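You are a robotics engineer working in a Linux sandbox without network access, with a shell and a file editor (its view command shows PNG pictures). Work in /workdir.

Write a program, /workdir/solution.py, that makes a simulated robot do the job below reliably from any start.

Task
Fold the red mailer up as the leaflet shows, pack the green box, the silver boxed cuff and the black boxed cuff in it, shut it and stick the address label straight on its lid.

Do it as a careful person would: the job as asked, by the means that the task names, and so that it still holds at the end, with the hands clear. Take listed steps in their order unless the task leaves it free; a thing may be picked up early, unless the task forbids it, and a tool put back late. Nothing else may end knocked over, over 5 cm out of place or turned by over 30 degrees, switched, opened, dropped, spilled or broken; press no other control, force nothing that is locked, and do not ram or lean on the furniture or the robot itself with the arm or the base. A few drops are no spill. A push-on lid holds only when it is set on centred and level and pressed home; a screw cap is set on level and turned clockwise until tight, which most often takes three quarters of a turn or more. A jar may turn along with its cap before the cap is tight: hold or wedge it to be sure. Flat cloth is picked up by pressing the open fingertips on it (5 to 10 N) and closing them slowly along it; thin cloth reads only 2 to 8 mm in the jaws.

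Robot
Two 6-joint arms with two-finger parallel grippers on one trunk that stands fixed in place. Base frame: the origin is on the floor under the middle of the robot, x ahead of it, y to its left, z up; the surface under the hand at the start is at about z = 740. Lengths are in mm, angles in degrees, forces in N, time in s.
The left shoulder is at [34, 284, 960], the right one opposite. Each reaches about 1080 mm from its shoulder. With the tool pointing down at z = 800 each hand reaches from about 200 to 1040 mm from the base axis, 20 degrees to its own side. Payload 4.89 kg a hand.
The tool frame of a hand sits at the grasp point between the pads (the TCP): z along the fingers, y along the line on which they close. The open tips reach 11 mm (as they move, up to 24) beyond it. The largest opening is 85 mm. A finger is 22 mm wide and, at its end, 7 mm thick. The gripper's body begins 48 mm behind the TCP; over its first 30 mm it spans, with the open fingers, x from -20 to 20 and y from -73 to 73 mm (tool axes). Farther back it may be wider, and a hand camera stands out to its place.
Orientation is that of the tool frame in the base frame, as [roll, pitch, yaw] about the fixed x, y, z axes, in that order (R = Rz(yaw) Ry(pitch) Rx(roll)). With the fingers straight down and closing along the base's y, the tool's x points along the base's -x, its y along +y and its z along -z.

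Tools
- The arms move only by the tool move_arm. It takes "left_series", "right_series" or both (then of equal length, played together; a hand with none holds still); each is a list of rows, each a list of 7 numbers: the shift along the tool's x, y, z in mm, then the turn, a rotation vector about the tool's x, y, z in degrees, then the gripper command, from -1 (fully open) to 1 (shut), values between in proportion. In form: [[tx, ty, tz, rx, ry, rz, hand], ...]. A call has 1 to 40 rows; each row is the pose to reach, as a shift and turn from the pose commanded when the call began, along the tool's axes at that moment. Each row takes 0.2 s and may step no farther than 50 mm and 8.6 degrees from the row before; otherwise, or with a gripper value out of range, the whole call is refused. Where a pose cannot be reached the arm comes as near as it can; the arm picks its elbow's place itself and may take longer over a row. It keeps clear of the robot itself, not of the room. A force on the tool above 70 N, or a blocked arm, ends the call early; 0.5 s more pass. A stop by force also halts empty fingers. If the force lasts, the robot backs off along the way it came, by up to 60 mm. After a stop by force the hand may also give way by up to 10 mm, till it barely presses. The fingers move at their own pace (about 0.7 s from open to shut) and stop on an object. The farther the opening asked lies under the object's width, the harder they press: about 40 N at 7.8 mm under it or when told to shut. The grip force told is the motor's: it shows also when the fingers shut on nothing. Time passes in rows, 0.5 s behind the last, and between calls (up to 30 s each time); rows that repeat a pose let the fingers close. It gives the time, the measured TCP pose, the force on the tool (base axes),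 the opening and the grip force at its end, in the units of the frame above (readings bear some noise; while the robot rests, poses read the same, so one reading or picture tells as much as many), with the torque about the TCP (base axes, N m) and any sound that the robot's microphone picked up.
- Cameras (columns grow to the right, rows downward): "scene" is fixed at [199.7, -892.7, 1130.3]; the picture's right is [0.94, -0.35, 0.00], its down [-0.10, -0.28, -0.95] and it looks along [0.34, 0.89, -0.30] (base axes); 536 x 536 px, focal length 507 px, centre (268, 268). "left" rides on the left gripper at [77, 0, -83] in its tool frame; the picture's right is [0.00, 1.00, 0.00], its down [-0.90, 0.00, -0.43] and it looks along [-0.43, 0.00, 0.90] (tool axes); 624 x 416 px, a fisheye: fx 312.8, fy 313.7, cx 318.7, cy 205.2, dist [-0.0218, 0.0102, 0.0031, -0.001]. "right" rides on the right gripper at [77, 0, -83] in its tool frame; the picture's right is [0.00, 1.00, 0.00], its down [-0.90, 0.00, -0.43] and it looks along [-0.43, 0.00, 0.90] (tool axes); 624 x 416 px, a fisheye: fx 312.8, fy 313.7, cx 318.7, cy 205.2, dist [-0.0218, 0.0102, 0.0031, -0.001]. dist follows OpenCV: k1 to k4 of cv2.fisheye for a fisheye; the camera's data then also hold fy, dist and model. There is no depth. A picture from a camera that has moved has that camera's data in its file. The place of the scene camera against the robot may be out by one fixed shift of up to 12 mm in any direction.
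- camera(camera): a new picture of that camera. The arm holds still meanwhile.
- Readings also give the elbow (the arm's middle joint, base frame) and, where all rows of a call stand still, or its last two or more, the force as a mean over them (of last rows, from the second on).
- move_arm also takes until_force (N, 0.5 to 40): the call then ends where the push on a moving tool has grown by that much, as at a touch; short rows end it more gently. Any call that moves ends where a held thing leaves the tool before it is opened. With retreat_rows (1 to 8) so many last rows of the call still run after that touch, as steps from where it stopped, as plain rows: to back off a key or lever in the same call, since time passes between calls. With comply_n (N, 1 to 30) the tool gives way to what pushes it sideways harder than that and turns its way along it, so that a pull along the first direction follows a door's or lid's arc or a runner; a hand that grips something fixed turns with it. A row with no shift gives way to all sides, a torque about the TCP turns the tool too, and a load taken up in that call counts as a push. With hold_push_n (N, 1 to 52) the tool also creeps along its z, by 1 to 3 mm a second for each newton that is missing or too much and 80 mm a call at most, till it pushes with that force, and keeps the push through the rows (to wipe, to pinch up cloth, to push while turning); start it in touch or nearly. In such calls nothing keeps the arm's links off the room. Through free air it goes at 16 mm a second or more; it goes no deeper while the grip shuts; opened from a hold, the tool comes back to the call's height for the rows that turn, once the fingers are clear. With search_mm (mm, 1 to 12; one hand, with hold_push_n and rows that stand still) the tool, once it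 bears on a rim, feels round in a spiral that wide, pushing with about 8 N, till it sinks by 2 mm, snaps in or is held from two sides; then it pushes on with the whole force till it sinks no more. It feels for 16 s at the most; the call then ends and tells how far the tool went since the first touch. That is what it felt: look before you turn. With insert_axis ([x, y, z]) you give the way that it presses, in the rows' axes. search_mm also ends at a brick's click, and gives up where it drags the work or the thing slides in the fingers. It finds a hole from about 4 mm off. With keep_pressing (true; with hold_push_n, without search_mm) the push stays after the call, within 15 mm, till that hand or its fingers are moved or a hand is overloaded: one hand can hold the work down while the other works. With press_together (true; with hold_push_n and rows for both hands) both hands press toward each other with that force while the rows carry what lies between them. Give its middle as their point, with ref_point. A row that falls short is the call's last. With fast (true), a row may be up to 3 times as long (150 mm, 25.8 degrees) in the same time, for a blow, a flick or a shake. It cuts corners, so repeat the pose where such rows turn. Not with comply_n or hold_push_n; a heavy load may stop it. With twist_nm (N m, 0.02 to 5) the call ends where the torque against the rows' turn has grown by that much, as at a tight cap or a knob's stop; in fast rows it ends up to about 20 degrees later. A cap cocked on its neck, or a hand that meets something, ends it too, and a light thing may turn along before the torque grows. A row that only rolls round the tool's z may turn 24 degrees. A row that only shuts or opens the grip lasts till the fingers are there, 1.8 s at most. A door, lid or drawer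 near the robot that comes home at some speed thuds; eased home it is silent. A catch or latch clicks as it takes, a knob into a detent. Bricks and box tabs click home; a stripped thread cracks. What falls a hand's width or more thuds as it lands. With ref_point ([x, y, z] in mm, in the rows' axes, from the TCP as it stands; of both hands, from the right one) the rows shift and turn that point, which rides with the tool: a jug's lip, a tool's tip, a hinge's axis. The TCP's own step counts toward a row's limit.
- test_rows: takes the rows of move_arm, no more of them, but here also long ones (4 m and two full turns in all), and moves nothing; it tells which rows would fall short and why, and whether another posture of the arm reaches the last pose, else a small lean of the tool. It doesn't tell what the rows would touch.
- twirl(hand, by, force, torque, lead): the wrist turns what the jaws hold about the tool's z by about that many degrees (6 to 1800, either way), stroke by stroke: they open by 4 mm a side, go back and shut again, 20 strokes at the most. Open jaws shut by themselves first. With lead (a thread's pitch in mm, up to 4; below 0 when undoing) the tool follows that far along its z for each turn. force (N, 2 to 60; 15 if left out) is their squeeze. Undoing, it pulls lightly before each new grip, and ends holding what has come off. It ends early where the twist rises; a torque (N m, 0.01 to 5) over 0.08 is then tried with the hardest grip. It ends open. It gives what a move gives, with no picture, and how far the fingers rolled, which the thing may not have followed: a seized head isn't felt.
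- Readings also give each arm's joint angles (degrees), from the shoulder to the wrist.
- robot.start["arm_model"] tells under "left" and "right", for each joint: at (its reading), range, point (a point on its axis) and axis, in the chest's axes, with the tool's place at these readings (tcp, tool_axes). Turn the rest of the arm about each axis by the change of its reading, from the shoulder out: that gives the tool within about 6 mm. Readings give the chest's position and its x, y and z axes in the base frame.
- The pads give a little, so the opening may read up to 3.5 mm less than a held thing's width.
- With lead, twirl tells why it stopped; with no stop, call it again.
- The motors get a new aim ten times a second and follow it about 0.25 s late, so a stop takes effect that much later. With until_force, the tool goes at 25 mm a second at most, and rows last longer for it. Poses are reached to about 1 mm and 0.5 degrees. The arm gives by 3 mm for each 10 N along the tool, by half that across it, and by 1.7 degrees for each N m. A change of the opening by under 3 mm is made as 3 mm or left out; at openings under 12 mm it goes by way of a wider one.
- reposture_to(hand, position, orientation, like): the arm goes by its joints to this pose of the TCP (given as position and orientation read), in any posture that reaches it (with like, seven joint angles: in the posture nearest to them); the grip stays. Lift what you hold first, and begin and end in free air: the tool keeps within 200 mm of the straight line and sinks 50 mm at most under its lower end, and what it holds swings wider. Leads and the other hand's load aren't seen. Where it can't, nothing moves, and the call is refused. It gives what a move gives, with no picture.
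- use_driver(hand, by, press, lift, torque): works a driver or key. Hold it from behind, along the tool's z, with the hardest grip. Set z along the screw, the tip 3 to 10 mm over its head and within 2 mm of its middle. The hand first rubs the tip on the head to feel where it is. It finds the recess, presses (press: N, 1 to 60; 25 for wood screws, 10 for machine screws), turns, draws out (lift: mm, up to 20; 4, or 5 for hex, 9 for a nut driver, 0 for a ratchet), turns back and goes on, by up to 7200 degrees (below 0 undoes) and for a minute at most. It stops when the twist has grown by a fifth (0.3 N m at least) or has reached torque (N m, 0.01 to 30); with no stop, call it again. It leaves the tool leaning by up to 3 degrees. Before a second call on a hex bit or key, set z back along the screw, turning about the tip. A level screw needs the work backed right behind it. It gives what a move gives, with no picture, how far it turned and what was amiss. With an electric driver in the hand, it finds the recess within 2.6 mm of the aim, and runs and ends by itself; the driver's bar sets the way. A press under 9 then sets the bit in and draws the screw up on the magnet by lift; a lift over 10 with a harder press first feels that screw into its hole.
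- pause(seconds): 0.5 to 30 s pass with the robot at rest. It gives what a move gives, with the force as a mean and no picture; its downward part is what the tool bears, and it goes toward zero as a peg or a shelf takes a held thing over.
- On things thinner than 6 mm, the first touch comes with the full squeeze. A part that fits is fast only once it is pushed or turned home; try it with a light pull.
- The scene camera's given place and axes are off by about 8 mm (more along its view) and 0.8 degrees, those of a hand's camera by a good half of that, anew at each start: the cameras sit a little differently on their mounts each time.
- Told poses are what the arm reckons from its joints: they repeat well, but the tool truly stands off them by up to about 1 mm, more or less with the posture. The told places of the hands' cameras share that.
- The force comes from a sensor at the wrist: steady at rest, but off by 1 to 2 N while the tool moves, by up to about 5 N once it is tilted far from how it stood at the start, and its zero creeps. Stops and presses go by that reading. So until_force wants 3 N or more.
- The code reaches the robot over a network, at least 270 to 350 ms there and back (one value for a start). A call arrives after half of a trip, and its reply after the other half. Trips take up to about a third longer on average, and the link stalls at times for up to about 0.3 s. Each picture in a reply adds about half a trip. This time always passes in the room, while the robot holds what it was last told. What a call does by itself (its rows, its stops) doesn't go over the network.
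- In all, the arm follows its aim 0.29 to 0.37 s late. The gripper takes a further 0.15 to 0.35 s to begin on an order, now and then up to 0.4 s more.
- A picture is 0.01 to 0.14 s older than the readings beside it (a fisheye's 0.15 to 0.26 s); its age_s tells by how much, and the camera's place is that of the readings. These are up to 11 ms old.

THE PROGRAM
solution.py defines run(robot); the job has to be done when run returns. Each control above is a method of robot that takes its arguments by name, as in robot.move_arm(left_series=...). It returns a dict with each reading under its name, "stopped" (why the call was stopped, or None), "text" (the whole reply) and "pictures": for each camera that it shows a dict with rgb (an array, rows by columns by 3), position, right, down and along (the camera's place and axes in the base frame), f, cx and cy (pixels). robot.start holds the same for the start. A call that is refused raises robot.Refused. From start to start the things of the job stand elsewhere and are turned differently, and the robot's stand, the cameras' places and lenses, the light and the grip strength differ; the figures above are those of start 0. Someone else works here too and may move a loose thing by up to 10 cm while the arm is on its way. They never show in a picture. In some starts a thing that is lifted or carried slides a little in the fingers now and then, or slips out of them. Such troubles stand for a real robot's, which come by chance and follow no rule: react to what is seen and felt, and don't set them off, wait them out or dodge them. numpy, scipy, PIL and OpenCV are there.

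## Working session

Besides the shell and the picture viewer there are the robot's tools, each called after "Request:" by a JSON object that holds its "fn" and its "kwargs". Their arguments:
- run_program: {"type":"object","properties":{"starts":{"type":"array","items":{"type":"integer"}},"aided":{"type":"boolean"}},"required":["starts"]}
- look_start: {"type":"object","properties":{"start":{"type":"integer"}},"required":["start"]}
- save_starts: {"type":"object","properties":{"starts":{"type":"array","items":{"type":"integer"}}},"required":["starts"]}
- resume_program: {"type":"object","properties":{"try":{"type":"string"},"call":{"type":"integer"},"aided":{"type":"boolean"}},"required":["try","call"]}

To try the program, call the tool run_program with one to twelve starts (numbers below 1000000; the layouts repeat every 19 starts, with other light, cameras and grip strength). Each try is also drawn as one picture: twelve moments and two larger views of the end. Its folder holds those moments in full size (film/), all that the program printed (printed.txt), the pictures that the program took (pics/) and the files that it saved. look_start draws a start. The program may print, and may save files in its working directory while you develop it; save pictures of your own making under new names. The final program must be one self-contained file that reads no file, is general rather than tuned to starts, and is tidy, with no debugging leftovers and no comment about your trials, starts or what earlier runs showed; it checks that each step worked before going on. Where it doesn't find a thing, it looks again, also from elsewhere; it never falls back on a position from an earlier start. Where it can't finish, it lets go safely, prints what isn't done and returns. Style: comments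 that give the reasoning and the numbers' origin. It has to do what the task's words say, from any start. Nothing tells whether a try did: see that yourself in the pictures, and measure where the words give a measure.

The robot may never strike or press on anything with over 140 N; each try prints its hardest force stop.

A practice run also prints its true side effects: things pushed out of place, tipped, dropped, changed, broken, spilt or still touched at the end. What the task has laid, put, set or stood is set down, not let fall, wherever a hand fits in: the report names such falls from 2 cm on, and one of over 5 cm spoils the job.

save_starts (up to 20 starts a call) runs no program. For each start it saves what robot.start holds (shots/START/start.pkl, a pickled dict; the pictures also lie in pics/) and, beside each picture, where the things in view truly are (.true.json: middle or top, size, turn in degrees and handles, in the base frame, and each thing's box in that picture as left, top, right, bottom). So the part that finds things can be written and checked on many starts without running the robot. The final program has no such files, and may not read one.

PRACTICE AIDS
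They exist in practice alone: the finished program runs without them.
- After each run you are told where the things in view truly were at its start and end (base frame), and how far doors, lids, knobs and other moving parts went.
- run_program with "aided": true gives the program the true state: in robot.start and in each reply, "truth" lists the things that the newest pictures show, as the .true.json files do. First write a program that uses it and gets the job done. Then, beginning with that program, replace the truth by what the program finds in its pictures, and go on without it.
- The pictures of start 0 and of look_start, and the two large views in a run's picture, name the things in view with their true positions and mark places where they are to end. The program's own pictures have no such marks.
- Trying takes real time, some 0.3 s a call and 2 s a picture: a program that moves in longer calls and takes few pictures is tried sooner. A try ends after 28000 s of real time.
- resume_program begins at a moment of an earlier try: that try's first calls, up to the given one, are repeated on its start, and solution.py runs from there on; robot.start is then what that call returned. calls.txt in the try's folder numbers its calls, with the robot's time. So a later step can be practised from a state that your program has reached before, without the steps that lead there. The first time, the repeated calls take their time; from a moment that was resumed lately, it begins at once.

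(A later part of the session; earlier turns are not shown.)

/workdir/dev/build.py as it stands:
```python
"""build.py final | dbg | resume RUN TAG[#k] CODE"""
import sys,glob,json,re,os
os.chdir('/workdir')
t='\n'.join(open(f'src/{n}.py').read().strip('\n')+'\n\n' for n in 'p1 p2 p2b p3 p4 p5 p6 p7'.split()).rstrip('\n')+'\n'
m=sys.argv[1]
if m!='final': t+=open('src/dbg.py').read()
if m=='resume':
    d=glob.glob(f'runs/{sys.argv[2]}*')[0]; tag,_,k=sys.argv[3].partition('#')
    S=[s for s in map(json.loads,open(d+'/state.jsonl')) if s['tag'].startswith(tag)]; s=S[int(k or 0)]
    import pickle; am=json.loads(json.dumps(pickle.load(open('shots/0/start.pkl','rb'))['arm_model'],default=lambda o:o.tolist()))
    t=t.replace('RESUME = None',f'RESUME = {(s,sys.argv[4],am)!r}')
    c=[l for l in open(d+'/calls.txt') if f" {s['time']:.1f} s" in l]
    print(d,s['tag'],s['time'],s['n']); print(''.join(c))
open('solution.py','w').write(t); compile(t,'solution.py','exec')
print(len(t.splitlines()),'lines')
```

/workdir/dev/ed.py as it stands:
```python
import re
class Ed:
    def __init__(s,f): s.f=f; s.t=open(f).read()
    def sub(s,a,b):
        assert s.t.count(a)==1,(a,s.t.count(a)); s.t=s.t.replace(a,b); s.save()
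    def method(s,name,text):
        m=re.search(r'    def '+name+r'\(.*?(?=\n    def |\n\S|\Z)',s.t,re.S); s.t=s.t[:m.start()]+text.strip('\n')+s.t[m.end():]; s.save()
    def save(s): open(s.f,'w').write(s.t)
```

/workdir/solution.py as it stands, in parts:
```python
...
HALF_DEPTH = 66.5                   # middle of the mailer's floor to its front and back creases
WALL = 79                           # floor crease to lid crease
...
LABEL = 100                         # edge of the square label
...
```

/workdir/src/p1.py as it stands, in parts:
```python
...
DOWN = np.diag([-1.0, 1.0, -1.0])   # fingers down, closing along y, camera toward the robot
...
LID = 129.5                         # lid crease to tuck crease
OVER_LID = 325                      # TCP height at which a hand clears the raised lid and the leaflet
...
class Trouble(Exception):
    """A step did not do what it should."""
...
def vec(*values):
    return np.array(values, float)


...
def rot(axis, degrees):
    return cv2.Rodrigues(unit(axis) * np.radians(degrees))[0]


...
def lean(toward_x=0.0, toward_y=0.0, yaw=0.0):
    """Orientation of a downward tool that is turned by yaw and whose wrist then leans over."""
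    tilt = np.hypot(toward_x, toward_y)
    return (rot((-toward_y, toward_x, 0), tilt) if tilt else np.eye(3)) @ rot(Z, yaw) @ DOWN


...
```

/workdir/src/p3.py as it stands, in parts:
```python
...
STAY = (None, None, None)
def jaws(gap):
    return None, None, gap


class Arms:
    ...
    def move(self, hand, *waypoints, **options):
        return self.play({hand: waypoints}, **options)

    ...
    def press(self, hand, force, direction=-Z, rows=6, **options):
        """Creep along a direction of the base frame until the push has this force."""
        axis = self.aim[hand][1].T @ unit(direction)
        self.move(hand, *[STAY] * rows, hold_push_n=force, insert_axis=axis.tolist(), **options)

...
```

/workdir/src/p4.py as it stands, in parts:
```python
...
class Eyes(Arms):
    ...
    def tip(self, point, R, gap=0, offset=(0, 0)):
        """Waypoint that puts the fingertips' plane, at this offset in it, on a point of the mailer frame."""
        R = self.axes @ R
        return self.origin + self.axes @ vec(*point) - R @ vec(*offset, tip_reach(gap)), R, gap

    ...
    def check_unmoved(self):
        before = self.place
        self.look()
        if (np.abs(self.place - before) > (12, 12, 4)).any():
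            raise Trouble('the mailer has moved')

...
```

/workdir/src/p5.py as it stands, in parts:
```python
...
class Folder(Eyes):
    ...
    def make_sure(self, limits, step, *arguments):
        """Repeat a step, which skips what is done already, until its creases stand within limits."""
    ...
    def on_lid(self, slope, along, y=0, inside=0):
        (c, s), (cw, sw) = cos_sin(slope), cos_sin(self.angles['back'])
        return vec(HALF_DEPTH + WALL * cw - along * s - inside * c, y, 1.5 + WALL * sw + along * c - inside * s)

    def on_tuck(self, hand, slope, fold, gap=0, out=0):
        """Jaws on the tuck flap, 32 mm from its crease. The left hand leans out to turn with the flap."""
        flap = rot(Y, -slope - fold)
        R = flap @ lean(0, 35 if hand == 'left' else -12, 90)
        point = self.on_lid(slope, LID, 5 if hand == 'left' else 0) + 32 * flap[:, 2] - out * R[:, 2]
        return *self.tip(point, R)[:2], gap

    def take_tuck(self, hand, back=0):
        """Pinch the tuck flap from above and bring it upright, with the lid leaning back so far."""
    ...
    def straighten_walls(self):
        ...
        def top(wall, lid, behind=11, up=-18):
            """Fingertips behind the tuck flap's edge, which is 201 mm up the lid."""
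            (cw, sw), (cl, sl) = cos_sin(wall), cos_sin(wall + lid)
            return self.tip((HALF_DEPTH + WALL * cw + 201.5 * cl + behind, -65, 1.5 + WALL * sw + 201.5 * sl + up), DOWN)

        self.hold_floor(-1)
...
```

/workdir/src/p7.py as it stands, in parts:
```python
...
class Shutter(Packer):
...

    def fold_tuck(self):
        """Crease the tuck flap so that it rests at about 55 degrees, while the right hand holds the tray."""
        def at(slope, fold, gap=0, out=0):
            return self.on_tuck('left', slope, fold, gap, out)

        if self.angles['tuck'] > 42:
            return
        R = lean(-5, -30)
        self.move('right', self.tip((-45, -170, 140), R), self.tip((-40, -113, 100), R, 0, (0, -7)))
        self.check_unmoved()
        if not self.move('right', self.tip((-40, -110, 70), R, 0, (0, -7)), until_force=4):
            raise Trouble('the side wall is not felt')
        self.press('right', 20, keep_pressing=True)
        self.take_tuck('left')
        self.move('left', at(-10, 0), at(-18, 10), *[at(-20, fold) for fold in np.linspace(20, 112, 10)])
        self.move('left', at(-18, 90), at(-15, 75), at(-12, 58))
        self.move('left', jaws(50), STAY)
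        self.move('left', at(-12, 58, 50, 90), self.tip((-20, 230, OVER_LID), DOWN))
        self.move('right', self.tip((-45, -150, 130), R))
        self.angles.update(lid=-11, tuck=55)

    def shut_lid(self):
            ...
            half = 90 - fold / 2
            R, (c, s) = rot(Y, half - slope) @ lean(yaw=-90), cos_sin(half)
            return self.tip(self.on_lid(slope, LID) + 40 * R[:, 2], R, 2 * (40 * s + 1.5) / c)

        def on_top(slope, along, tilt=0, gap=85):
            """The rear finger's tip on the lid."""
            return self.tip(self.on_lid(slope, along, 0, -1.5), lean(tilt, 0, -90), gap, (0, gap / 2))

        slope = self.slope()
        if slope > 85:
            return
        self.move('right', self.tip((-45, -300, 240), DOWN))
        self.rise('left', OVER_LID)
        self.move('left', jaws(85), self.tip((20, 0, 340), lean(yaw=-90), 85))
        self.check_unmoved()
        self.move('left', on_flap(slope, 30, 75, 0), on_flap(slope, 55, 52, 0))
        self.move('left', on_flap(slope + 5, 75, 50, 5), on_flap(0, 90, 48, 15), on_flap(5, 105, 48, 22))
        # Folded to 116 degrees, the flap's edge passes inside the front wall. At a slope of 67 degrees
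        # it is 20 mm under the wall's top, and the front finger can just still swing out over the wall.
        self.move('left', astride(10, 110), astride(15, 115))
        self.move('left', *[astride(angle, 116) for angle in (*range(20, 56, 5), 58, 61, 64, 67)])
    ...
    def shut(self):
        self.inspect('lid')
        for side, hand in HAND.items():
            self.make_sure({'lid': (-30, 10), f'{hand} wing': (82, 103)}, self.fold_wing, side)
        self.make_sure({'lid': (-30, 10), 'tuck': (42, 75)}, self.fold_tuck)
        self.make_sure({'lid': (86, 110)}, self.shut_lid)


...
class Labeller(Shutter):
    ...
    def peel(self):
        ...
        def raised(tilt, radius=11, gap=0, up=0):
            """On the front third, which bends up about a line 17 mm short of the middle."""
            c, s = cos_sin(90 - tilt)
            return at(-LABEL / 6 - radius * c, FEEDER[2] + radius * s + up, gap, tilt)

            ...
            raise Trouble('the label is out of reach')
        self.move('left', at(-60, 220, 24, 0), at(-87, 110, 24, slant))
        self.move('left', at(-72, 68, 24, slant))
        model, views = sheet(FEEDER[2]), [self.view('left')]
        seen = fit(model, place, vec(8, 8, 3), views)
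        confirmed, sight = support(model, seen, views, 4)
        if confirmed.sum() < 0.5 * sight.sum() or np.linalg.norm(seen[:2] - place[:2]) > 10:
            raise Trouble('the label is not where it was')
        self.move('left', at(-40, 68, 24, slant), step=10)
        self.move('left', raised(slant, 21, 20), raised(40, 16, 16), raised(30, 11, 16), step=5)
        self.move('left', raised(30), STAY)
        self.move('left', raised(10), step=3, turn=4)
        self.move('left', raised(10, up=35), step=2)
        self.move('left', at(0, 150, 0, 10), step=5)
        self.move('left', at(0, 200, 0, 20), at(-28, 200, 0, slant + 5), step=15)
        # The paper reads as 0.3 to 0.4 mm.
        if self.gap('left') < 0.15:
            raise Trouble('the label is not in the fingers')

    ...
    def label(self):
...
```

Request:
{"fn": "resume_program", "kwargs": {"try": "097_start28", "call": 556, "aided": true}}

```text
start 28: the program ran to its end; ended at 1189 s after 93 calls; force stops 0; side effects: none; picture: runs/104_start28/film.png
truly, at the start (base frame, mm): red mailer middle [384.0, -27.0, 741.0], turned -95.0 degrees; green box middle [304.0, 323.0, 751.0], turned -159.0 degrees; red mailer inside top [388.0, -28.0, 743.0], turned -95.0 degrees; boxed cuff middle [571.0, -386.0, 774.0], turned 15.0 degrees; boxed cuff middle [318.0, -380.0, 774.0], turned -151.0 degrees; address label middle [547.0, 261.0, 815.0], turned -72.0 degrees; label feeder middle [579.0, 270.0, 777.0], turned -72.0 degrees; red mailer left lid wing middle [606.0, 85.0, 741.0], turned to 0.0 degrees (shut 90.0, open 0.0); red mailer left back ear middle [501.0, 103.0, 741.0], turned to 0.0 degrees (shut 90.0, open 0.0); red mailer left inner wall middle [405.0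, 210.0, 741.0], turned to 0.0 degrees (shut 90.0, open 0.0); red mailer right lid wing middle [582.0, -178.0, 741.0], turned to 0.0 degrees (shut 90.0, open 0.0); red mailer left wall top middle [402.0, 168.0, 741.0], turned to 0.0 degrees (shut 90.0, open 0.0); red mailer tuck flap middle [694.0, -56.0, 741.0], turned to -0.0 degrees (shut 90.0, open 0.0); red mailer lid middle [593.0, -47.0, 741.0], turned to -0.0 degrees (shut 90.0, open 0.0); red mailer left outer wall middle [398.0, 125.0, 741.0], turned to -0.0 degrees (shut 90.0, open 0.0); red mailer back wall middle [490.0, -37.0, 741.0], turned to -0.0 degrees (shut 90.0, open 0.0)
truly, at the end (base frame, mm): red mailer middle [507.0, -74.0, 741.0], turned -89.0 degrees; address label middle [508.0, -100.0, 820.0], turned -88.0 degrees; red mailer right wall top middle [509.0, -185.0, 820.0], turned to 92.7 degrees (shut 90.0, open 0.0); red mailer lid middle [508.0, -74.0, 818.0], turned to 91.5 degrees (shut 90.0, open 0.0); red mailer right lid wing middle [510.0, -177.0, 788.0], turned to 89.3 degrees (shut 90.0, open 0.0); red mailer right inner wall middle [508.0, -181.0, 781.0], turned to 86.8 degrees (shut 90.0, open 0.0); red mailer right outer wall middle [509.0, -188.0, 781.0], turned to 89.7 degrees (shut 90.0, open 0.0); red mailer back wall middle [574.0, -74.0, 781.0], turned to 90.6 degrees (shut 90.0, open 0.0); red mailer tuck flap middle [444.0, -75.0, 780.0], turned to 88.2 degrees (shut 90.0, open 0.0); red mailer front wall middle [441.0, -75.0, 781.0], turned to 89.4 degrees (shut 90.0, open 0.0); red mailer left wall top middle [506.0, 36.0, 820.0], turned to 92.9 degrees (shut 90.0, open 0.0); red mailer left lid wing middle [508.0, 28.0, 788.0], turned to 89.3 degrees (shut 90.0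, open 0.0); red mailer left inner wall middle [506.0, 32.0, 781.0], turned to 86.6 degrees (shut 90.0, open 0.0); red mailer left outer wall middle [506.0, 39.0, 781.0], turned to 89.7 degrees (shut 90.0, open 0.0); label feeder middle [579.0, 270.0, 777.0], turned -72.0 degrees; mailer leaflet middle [894.0, -79.0, 873.0], turned -87.0 degrees
truly, parts that move: red mailer left lid wing turns from 90 (shut) to 0 (open) degrees: 0 at the start, 0 to 89.3 on the way, 89.3 at the end; red mailer left back ear turns from 90 (shut) to 0 (open) degrees: 0 at the start, 0 to 0 on the way, 0 at the end; red mailer left inner wall turns from 90 (shut) to 0 (open) degrees: 0 at the start, 0 to 86.6 on the way, 86.6 at the end; red mailer right lid wing turns from 90 (shut) to 0 (open) degrees: 0 at the start, 0 to 89.3 on the way, 89.3 at the end; red mailer left wall top turns from 90 (shut) to 0 (open) degrees: 0 at the start, 0 to 92.9 on the way, 92.9 at the end; red mailer tuck flap turns from 90 (shut) to 0 (open) degrees: -0 at the start, -0 to 116.6 on the way, 88.2 at the end; red mailer lid turns from 90 (shut) to 0 (open) degrees: -0 at the start, -13.7 to 91.5 on the way, 91.5 at the end; red mailer left outer wall turns from 90 (shut) to 0 (open) degrees: -0 at the start, -0 to 89.7 on the way, 89.7 at the end
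1  912.5] F=[ 0.1 -0.2 -0.1] gap=0.0    
  t=1116.3 label/stick l n=15 p=[ 465.3  195.  1034.6] F=[-0.4  0.5  0. ] gap=16.0    
  t=1117.5 label/stick r n=1 p=[ 541.6 -249.1  924.9] F=[ 0.2  0.1 -0.6] gap=0.0    
  t=1119.8 label/stick/dab r n=6 p=[507.1 -98.6 853.2] F=[ 0.3 -0.4  0.4] gap=0.0    
  t=1122.0 label/stick/dab r n=10 p=[506.8 -98.4 844.5] F=[0.1 0.2 1.5] gap=0.0 {'until_force': 3} stopped in row 7 (right hand): the force on the tool changed  
  t=1124.7 label/stick/dab/press r n=8 p=[506.8 -98.4 844.3] F=[-2.1 -1.2 10.5] gap=0.0 {'hold_push_n': 10}   
  t=1126.0 label/stick r n=1 p=[506.9 -98.1 858.5] F=[-0.2 -0.7 -0.9] gap=0.0    
  t=1127.6 label/stick/dab r n=3 p=[540.2 -64.8 854.2] F=[-0.1 -0.6  0.2] gap=0.0    
  t=1129.8 label/stick/dab r n=10 p=[540.7 -64.7 845.5] F=[-0.1  0.3  0.8] gap=0.0 {'until_force': 3} stopped in row 7 (right hand): the force on the tool changed  
  t=1132.5 label/stick/dab/press r n=8 p=[540.7 -64.7 845.3] F=[-2.1 -1.3  9.8] gap=0.0 {'hold_push_n': 10}   
  t=1133.7 label/stick r n=1 p=[540.2 -65.4 857.9] F=[ 0.1 -0.4 -0.9] gap=0.0    
  t=1135.3 label/stick/dab r n=3 p=[ 541.4 -131.7  853.5] F=[-0.2  0.2  0.3] gap=0.0    
  t=1137.5 label/stick/dab r n=10 p=[ 541.1 -131.5  845.7] F=[-0.1 -0.3  1.1] gap=0.0 {'until_force': 3} stopped in row 6 (right hand): the force on the tool changed  
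  t=1140.2 label/stick/dab/press r n=8 p=[ 541.1 -131.5  845.5] F=[-2.6 -1.4 10.2] gap=0.0 {'hold_push_n': 10}   
  t=1141.4 label/stick r n=1 p=[ 540.9 -131.8  859.5] F=[-0.2 -0.4 -0.3] gap=0.0    
  t=1142.8 label/stick/dab r n=2 p=[ 507.6 -131.7  854.3] F=[ 0.3 -0.2 -0.2] gap=0.0    
  t=1145.2 label/stick/dab r n=10 p=[ 508.  -131.6  844.4] F=[-0.1 -0.5  0.8] gap=0.0 {'until_force': 3} stopped in row 7 (right hand): the force on the tool changed  
  t=1147.9 label/stick/dab/press r n=8 p=[ 508.  -131.6  844.2] F=[-2.4 -1.7 10.2] gap=0.0 {'hold_push_n': 10}   
  t=1149.1 label/stick r n=1 p=[ 506.9 -131.2  858.7] F=[-0.4 -0.3 -0.5] gap=0.0    
  t=1150.8 label/stick/dab r n=3 p=[506.6 -64.8 854.2] F=[-0.3 -0.5  0.1] gap=0.0    
  t=1153.1 label/stick/dab r n=10 p=[507.  -65.  844.4] F=[-0.5 -0.6  1.4] gap=0.0 {'until_force': 3} stopped in row 7 (right hand): the force on the tool changed  
  t=1155.8 label/stick/dab/press r n=8 p=[507.  -65.  844.2] F=[-2.2 -1.5 10.2] gap=0.0 {'hold_push_n': 10}   
  t=1157.0 label/stick r n=1 p=[506.7 -65.8 858.2] F=[-0.4 -0.2 -0.9] gap=0.0    
  t=1158.4 label/stick/da
end 1188.0 calls 93
```

```bash
cd /workdir && grep "shut_lid\|peel\|test" runs/104_start28/log.txt | cut -c1-170; cat > /tmp/c.py <<'E'
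job.label()
E
python dev/build.py resume 097_start8 'label' "$(cat /tmp/c.py)"
```

```text
== shut_lid  t=1007.6 call=0
  t=1009.7 shut_lid r n=4 p=[ 478.5 -374.5 1004.1] F=[-0.2  0.5 -0.1] gap=0.0    
  t=1011.4 shut_lid/rise l n=3 p=[ 503.3  105.5 1065.3] F=[-0.2  1.2 -0.1] gap=0.0    
  t=1015.9 shut_lid l n=13 p=[ 541.1  -73.9 1091. ] F=[-0.3  0.8 -0.4] gap=84.8    
  t=1019.9 shut_lid l n=5 p=[631.2 -72.7 997.3] F=[ 0.2  1.3 -0.1] gap=84.8    
  t=1021.7 shut_lid l n=4 p=[573.6 -73.4 930.2] F=[-1.   0.   4.3] gap=85.1    
  t=1023.9 shut_lid l n=2 p=[547.6 -73.3 927.3] F=[-1.5 -0.6  4.3] gap=54.7    
  t=1027.4 shut_lid l n=12 p=[478.7 -73.2 856. ] F=[0.  2.5 0.3] gap=54.4    
  t=1030.3 shut_lid l n=9 p=[444.9 -73.8 828.9] F=[0.1 0.3 4.5] gap=85.1    
  t=1032.0 shut_lid l n=3 p=[451.6 -73.  867.1] F=[-0.1  0.3  0. ] gap=85.1    
== peel  t=1042.5 call=18
  t=1044.8 label/peel l n=6 p=[ 540.5  299.7 1020. ] F=[-0.6  0.2  0.4] gap=84.8    
  t=1047.0 label/peel l n=3 p=[549.2 260.3 960.1] F=[ 0.1  0.5 -0.3] gap=84.8    
  t=1052.8 label/peel l n=19 p=[465.2 193.  873.9] F=[-0.1  0.5 -3. ] gap=23.7    
  t=1054.2 label/peel l n=2 p=[479.2 197.3 831.7] F=[ 0.2  0.3 -3.1] gap=23.7    
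  t=1056.8 label/peel l n=4 p=[510.  207.2 831.5] F=[-0.8  0.7 -2.3] gap=23.7    
  t=1059.6 label/peel l n=9 p=[533.8 214.6 850.6] F=[-0.5  0.6 -2.2] gap=15.7    
  t=1061.0 label/peel l n=2 p=[526.7 211.9 845.3] F=[-2.7 -0.8 -1.7] gap=0.3    
  t=1063.1 label/peel l n=5 p=[537.4 215.4 849.2] F=[-3.6 -1.5 -1.3] gap=0.3    
  t=1067.8 label/peel l n=18 p=[538.4 216.3 885.2] F=[ 0.3  0.3 -1. ] gap=0.3    
  t=1070.2 label/peel l n=7 p=[556.1 221.4 914.1] F=[-0.8  0.  -0.4] gap=0.3    
  t=1073.1 label/peel l n=9 p=[513.5 208.5 952.5] F=[ 0.2  0.8 -3.1] gap=0.3    
runs/097_start8 label  1042.5 590
587 1042.5 s move_arm

1801 lines
```

Request:
{"fn": "resume_program", "kwargs": {"try": "097_start8", "call": 590, "aided": true}}

```text
start 8: the program ran to its end; ended at 1186 s after 76 calls; force stops 1, the hardest at 70 N; side effects: none; picture: runs/105_start8/film.png
truly, at the start (base frame, mm): red mailer middle [398.0, 69.0, 741.0], turned -110.0 degrees; green box middle [373.0, 382.0, 751.0], turned 106.0 degrees; red mailer inside top [401.0, 67.0, 743.0], turned -110.0 degrees; boxed cuff middle [654.0, -167.0, 774.0], turned -14.0 degrees; boxed cuff middle [561.0, -337.0, 774.0], turned 150.0 degrees; address label middle [583.0, 359.0, 815.0], turned -103.0 degrees; label feeder middle [616.0, 352.0, 777.0], turned -103.0 degrees; red mailer left inner wall middle [478.0, 293.0, 741.0], turned to 0.0 degrees (shut 90.0, open 0.0); red mailer right lid wing middle [551.0, -127.0, 741.0], turned to 0.0 degrees (shut 90.0, open 0.0); red mailer left wall top middle [464.0, 253.0, 741.0], turned to 0.0 degrees (shut 90.0, open 0.0); red mailer left back ear middle [544.0, 165.0, 741.0], turned to 0.0 degrees (shut 90.0, open 0.0);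 red mailer left outer wall middle [449.0, 213.0, 741.0], turned to -0.0 degrees (shut 90.0, open 0.0); red mailer tuck flap middle [690.0, -37.0, 741.0], turned to -0.0 degrees (shut 90.0, open 0.0); red mailer lid middle [596.0, -3.0, 741.0], turned to -0.0 degrees (shut 90.0, open 0.0); red mailer right back ear middle [448.0, -99.0, 741.0], turned to 0.0 degrees (shut 90.0, open 0.0); red mailer left lid wing middle [640.0, 121.0, 741.0], turned to 0.0 degrees (shut 90.0, open 0.0)
truly, at the end (base frame, mm): address label middle [510.0, -103.0, 820.0], turned -90.0 degrees; red mailer right wall top middle [509.0, -188.0, 820.0], turned to 94.1 degrees (shut 90.0, open 0.0); red mailer lid middle [510.0, -78.0, 818.0], turned to 91.5 degrees (shut 90.0, open 0.0); red mailer right lid wing middle [510.0, -181.0, 788.0], turned to 89.3 degrees (shut 90.0, open 0.0); red mailer right inner wall middle [509.0, -185.0, 781.0], turned to 85.4 degrees (shut 90.0, open 0.0); red mailer right outer wall middle [509.0, -192.0, 781.0], turned to 89.7 degrees (shut 90.0, open 0.0); red mailer back wall middle [575.0, -78.0, 781.0], turned to 90.6 degrees (shut 90.0, open 0.0); red mailer tuck flap middle [445.0, -78.0, 780.0], turned to 88.2 degrees (shut 90.0, open 0.0); red mailer front wall middle [442.0, -78.0, 781.0], turned to 89.4 degrees (shut 90.0, open 0.0); red mailer left wall top middle [509.0, 32.0, 820.0], turned to 92.9 degrees (shut 90.0, open 0.0); red mailer left lid wing middle [511.0, 24.0, 788.0], turned to 89.3 degrees (shut 90.0, open 0.0); red mailer left inner wall middle [509.0, 28.0, 781.0], turned to 86.5 degrees (shut 90.0, open 0.0); red mailer left outer wall middle [509.0, 35.0, 781.0], turned to 89.7 degrees (shut 90.0, open 0.0); label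 feeder middle [616.0, 352.0, 777.0], turned -103.0 degrees; mailer leaflet middle [885.0, 118.0, 873.0], turned -96.0 degrees
truly, parts that move: red mailer left inner wall turns from 90 (shut) to 0 (open) degrees: 0 at the start, 0 to 105 on the way, 86.5 at the end; red mailer right lid wing turns from 90 (shut) to 0 (open) degrees: 0 at the start, -18.5 to 170.3 on the way, 89.3 at the end; red mailer left wall top turns from 90 (shut) to 0 (open) degrees: 0 at the start, 0 to 98.4 on the way, 92.9 at the end; red mailer left back ear turns from 90 (shut) to 0 (open) degrees: 0 at the start, -39 to 166 on the way, 89.6 at the end; red mailer left outer wall turns from 90 (shut) to 0 (open) degrees: -0 at the start, -0 to 90.3 on the way, 89.7 at the end; red mailer tuck flap turns from 90 (shut) to 0 (open) degrees: -0 at the start, -0 to 115.3 on the way, 88.2 at the end; red mailer lid turns from 90 (shut) to 0 (open) degrees: -0 at the start, -59.9 to 91.5 on the way, 91.5 at the end; red mailer right back ear turns from 90 (shut) to 0 (open) degrees: 0 at the start, -78.6 to 159 on the way, 89.6 at the end
end 1185.2 calls 76
```

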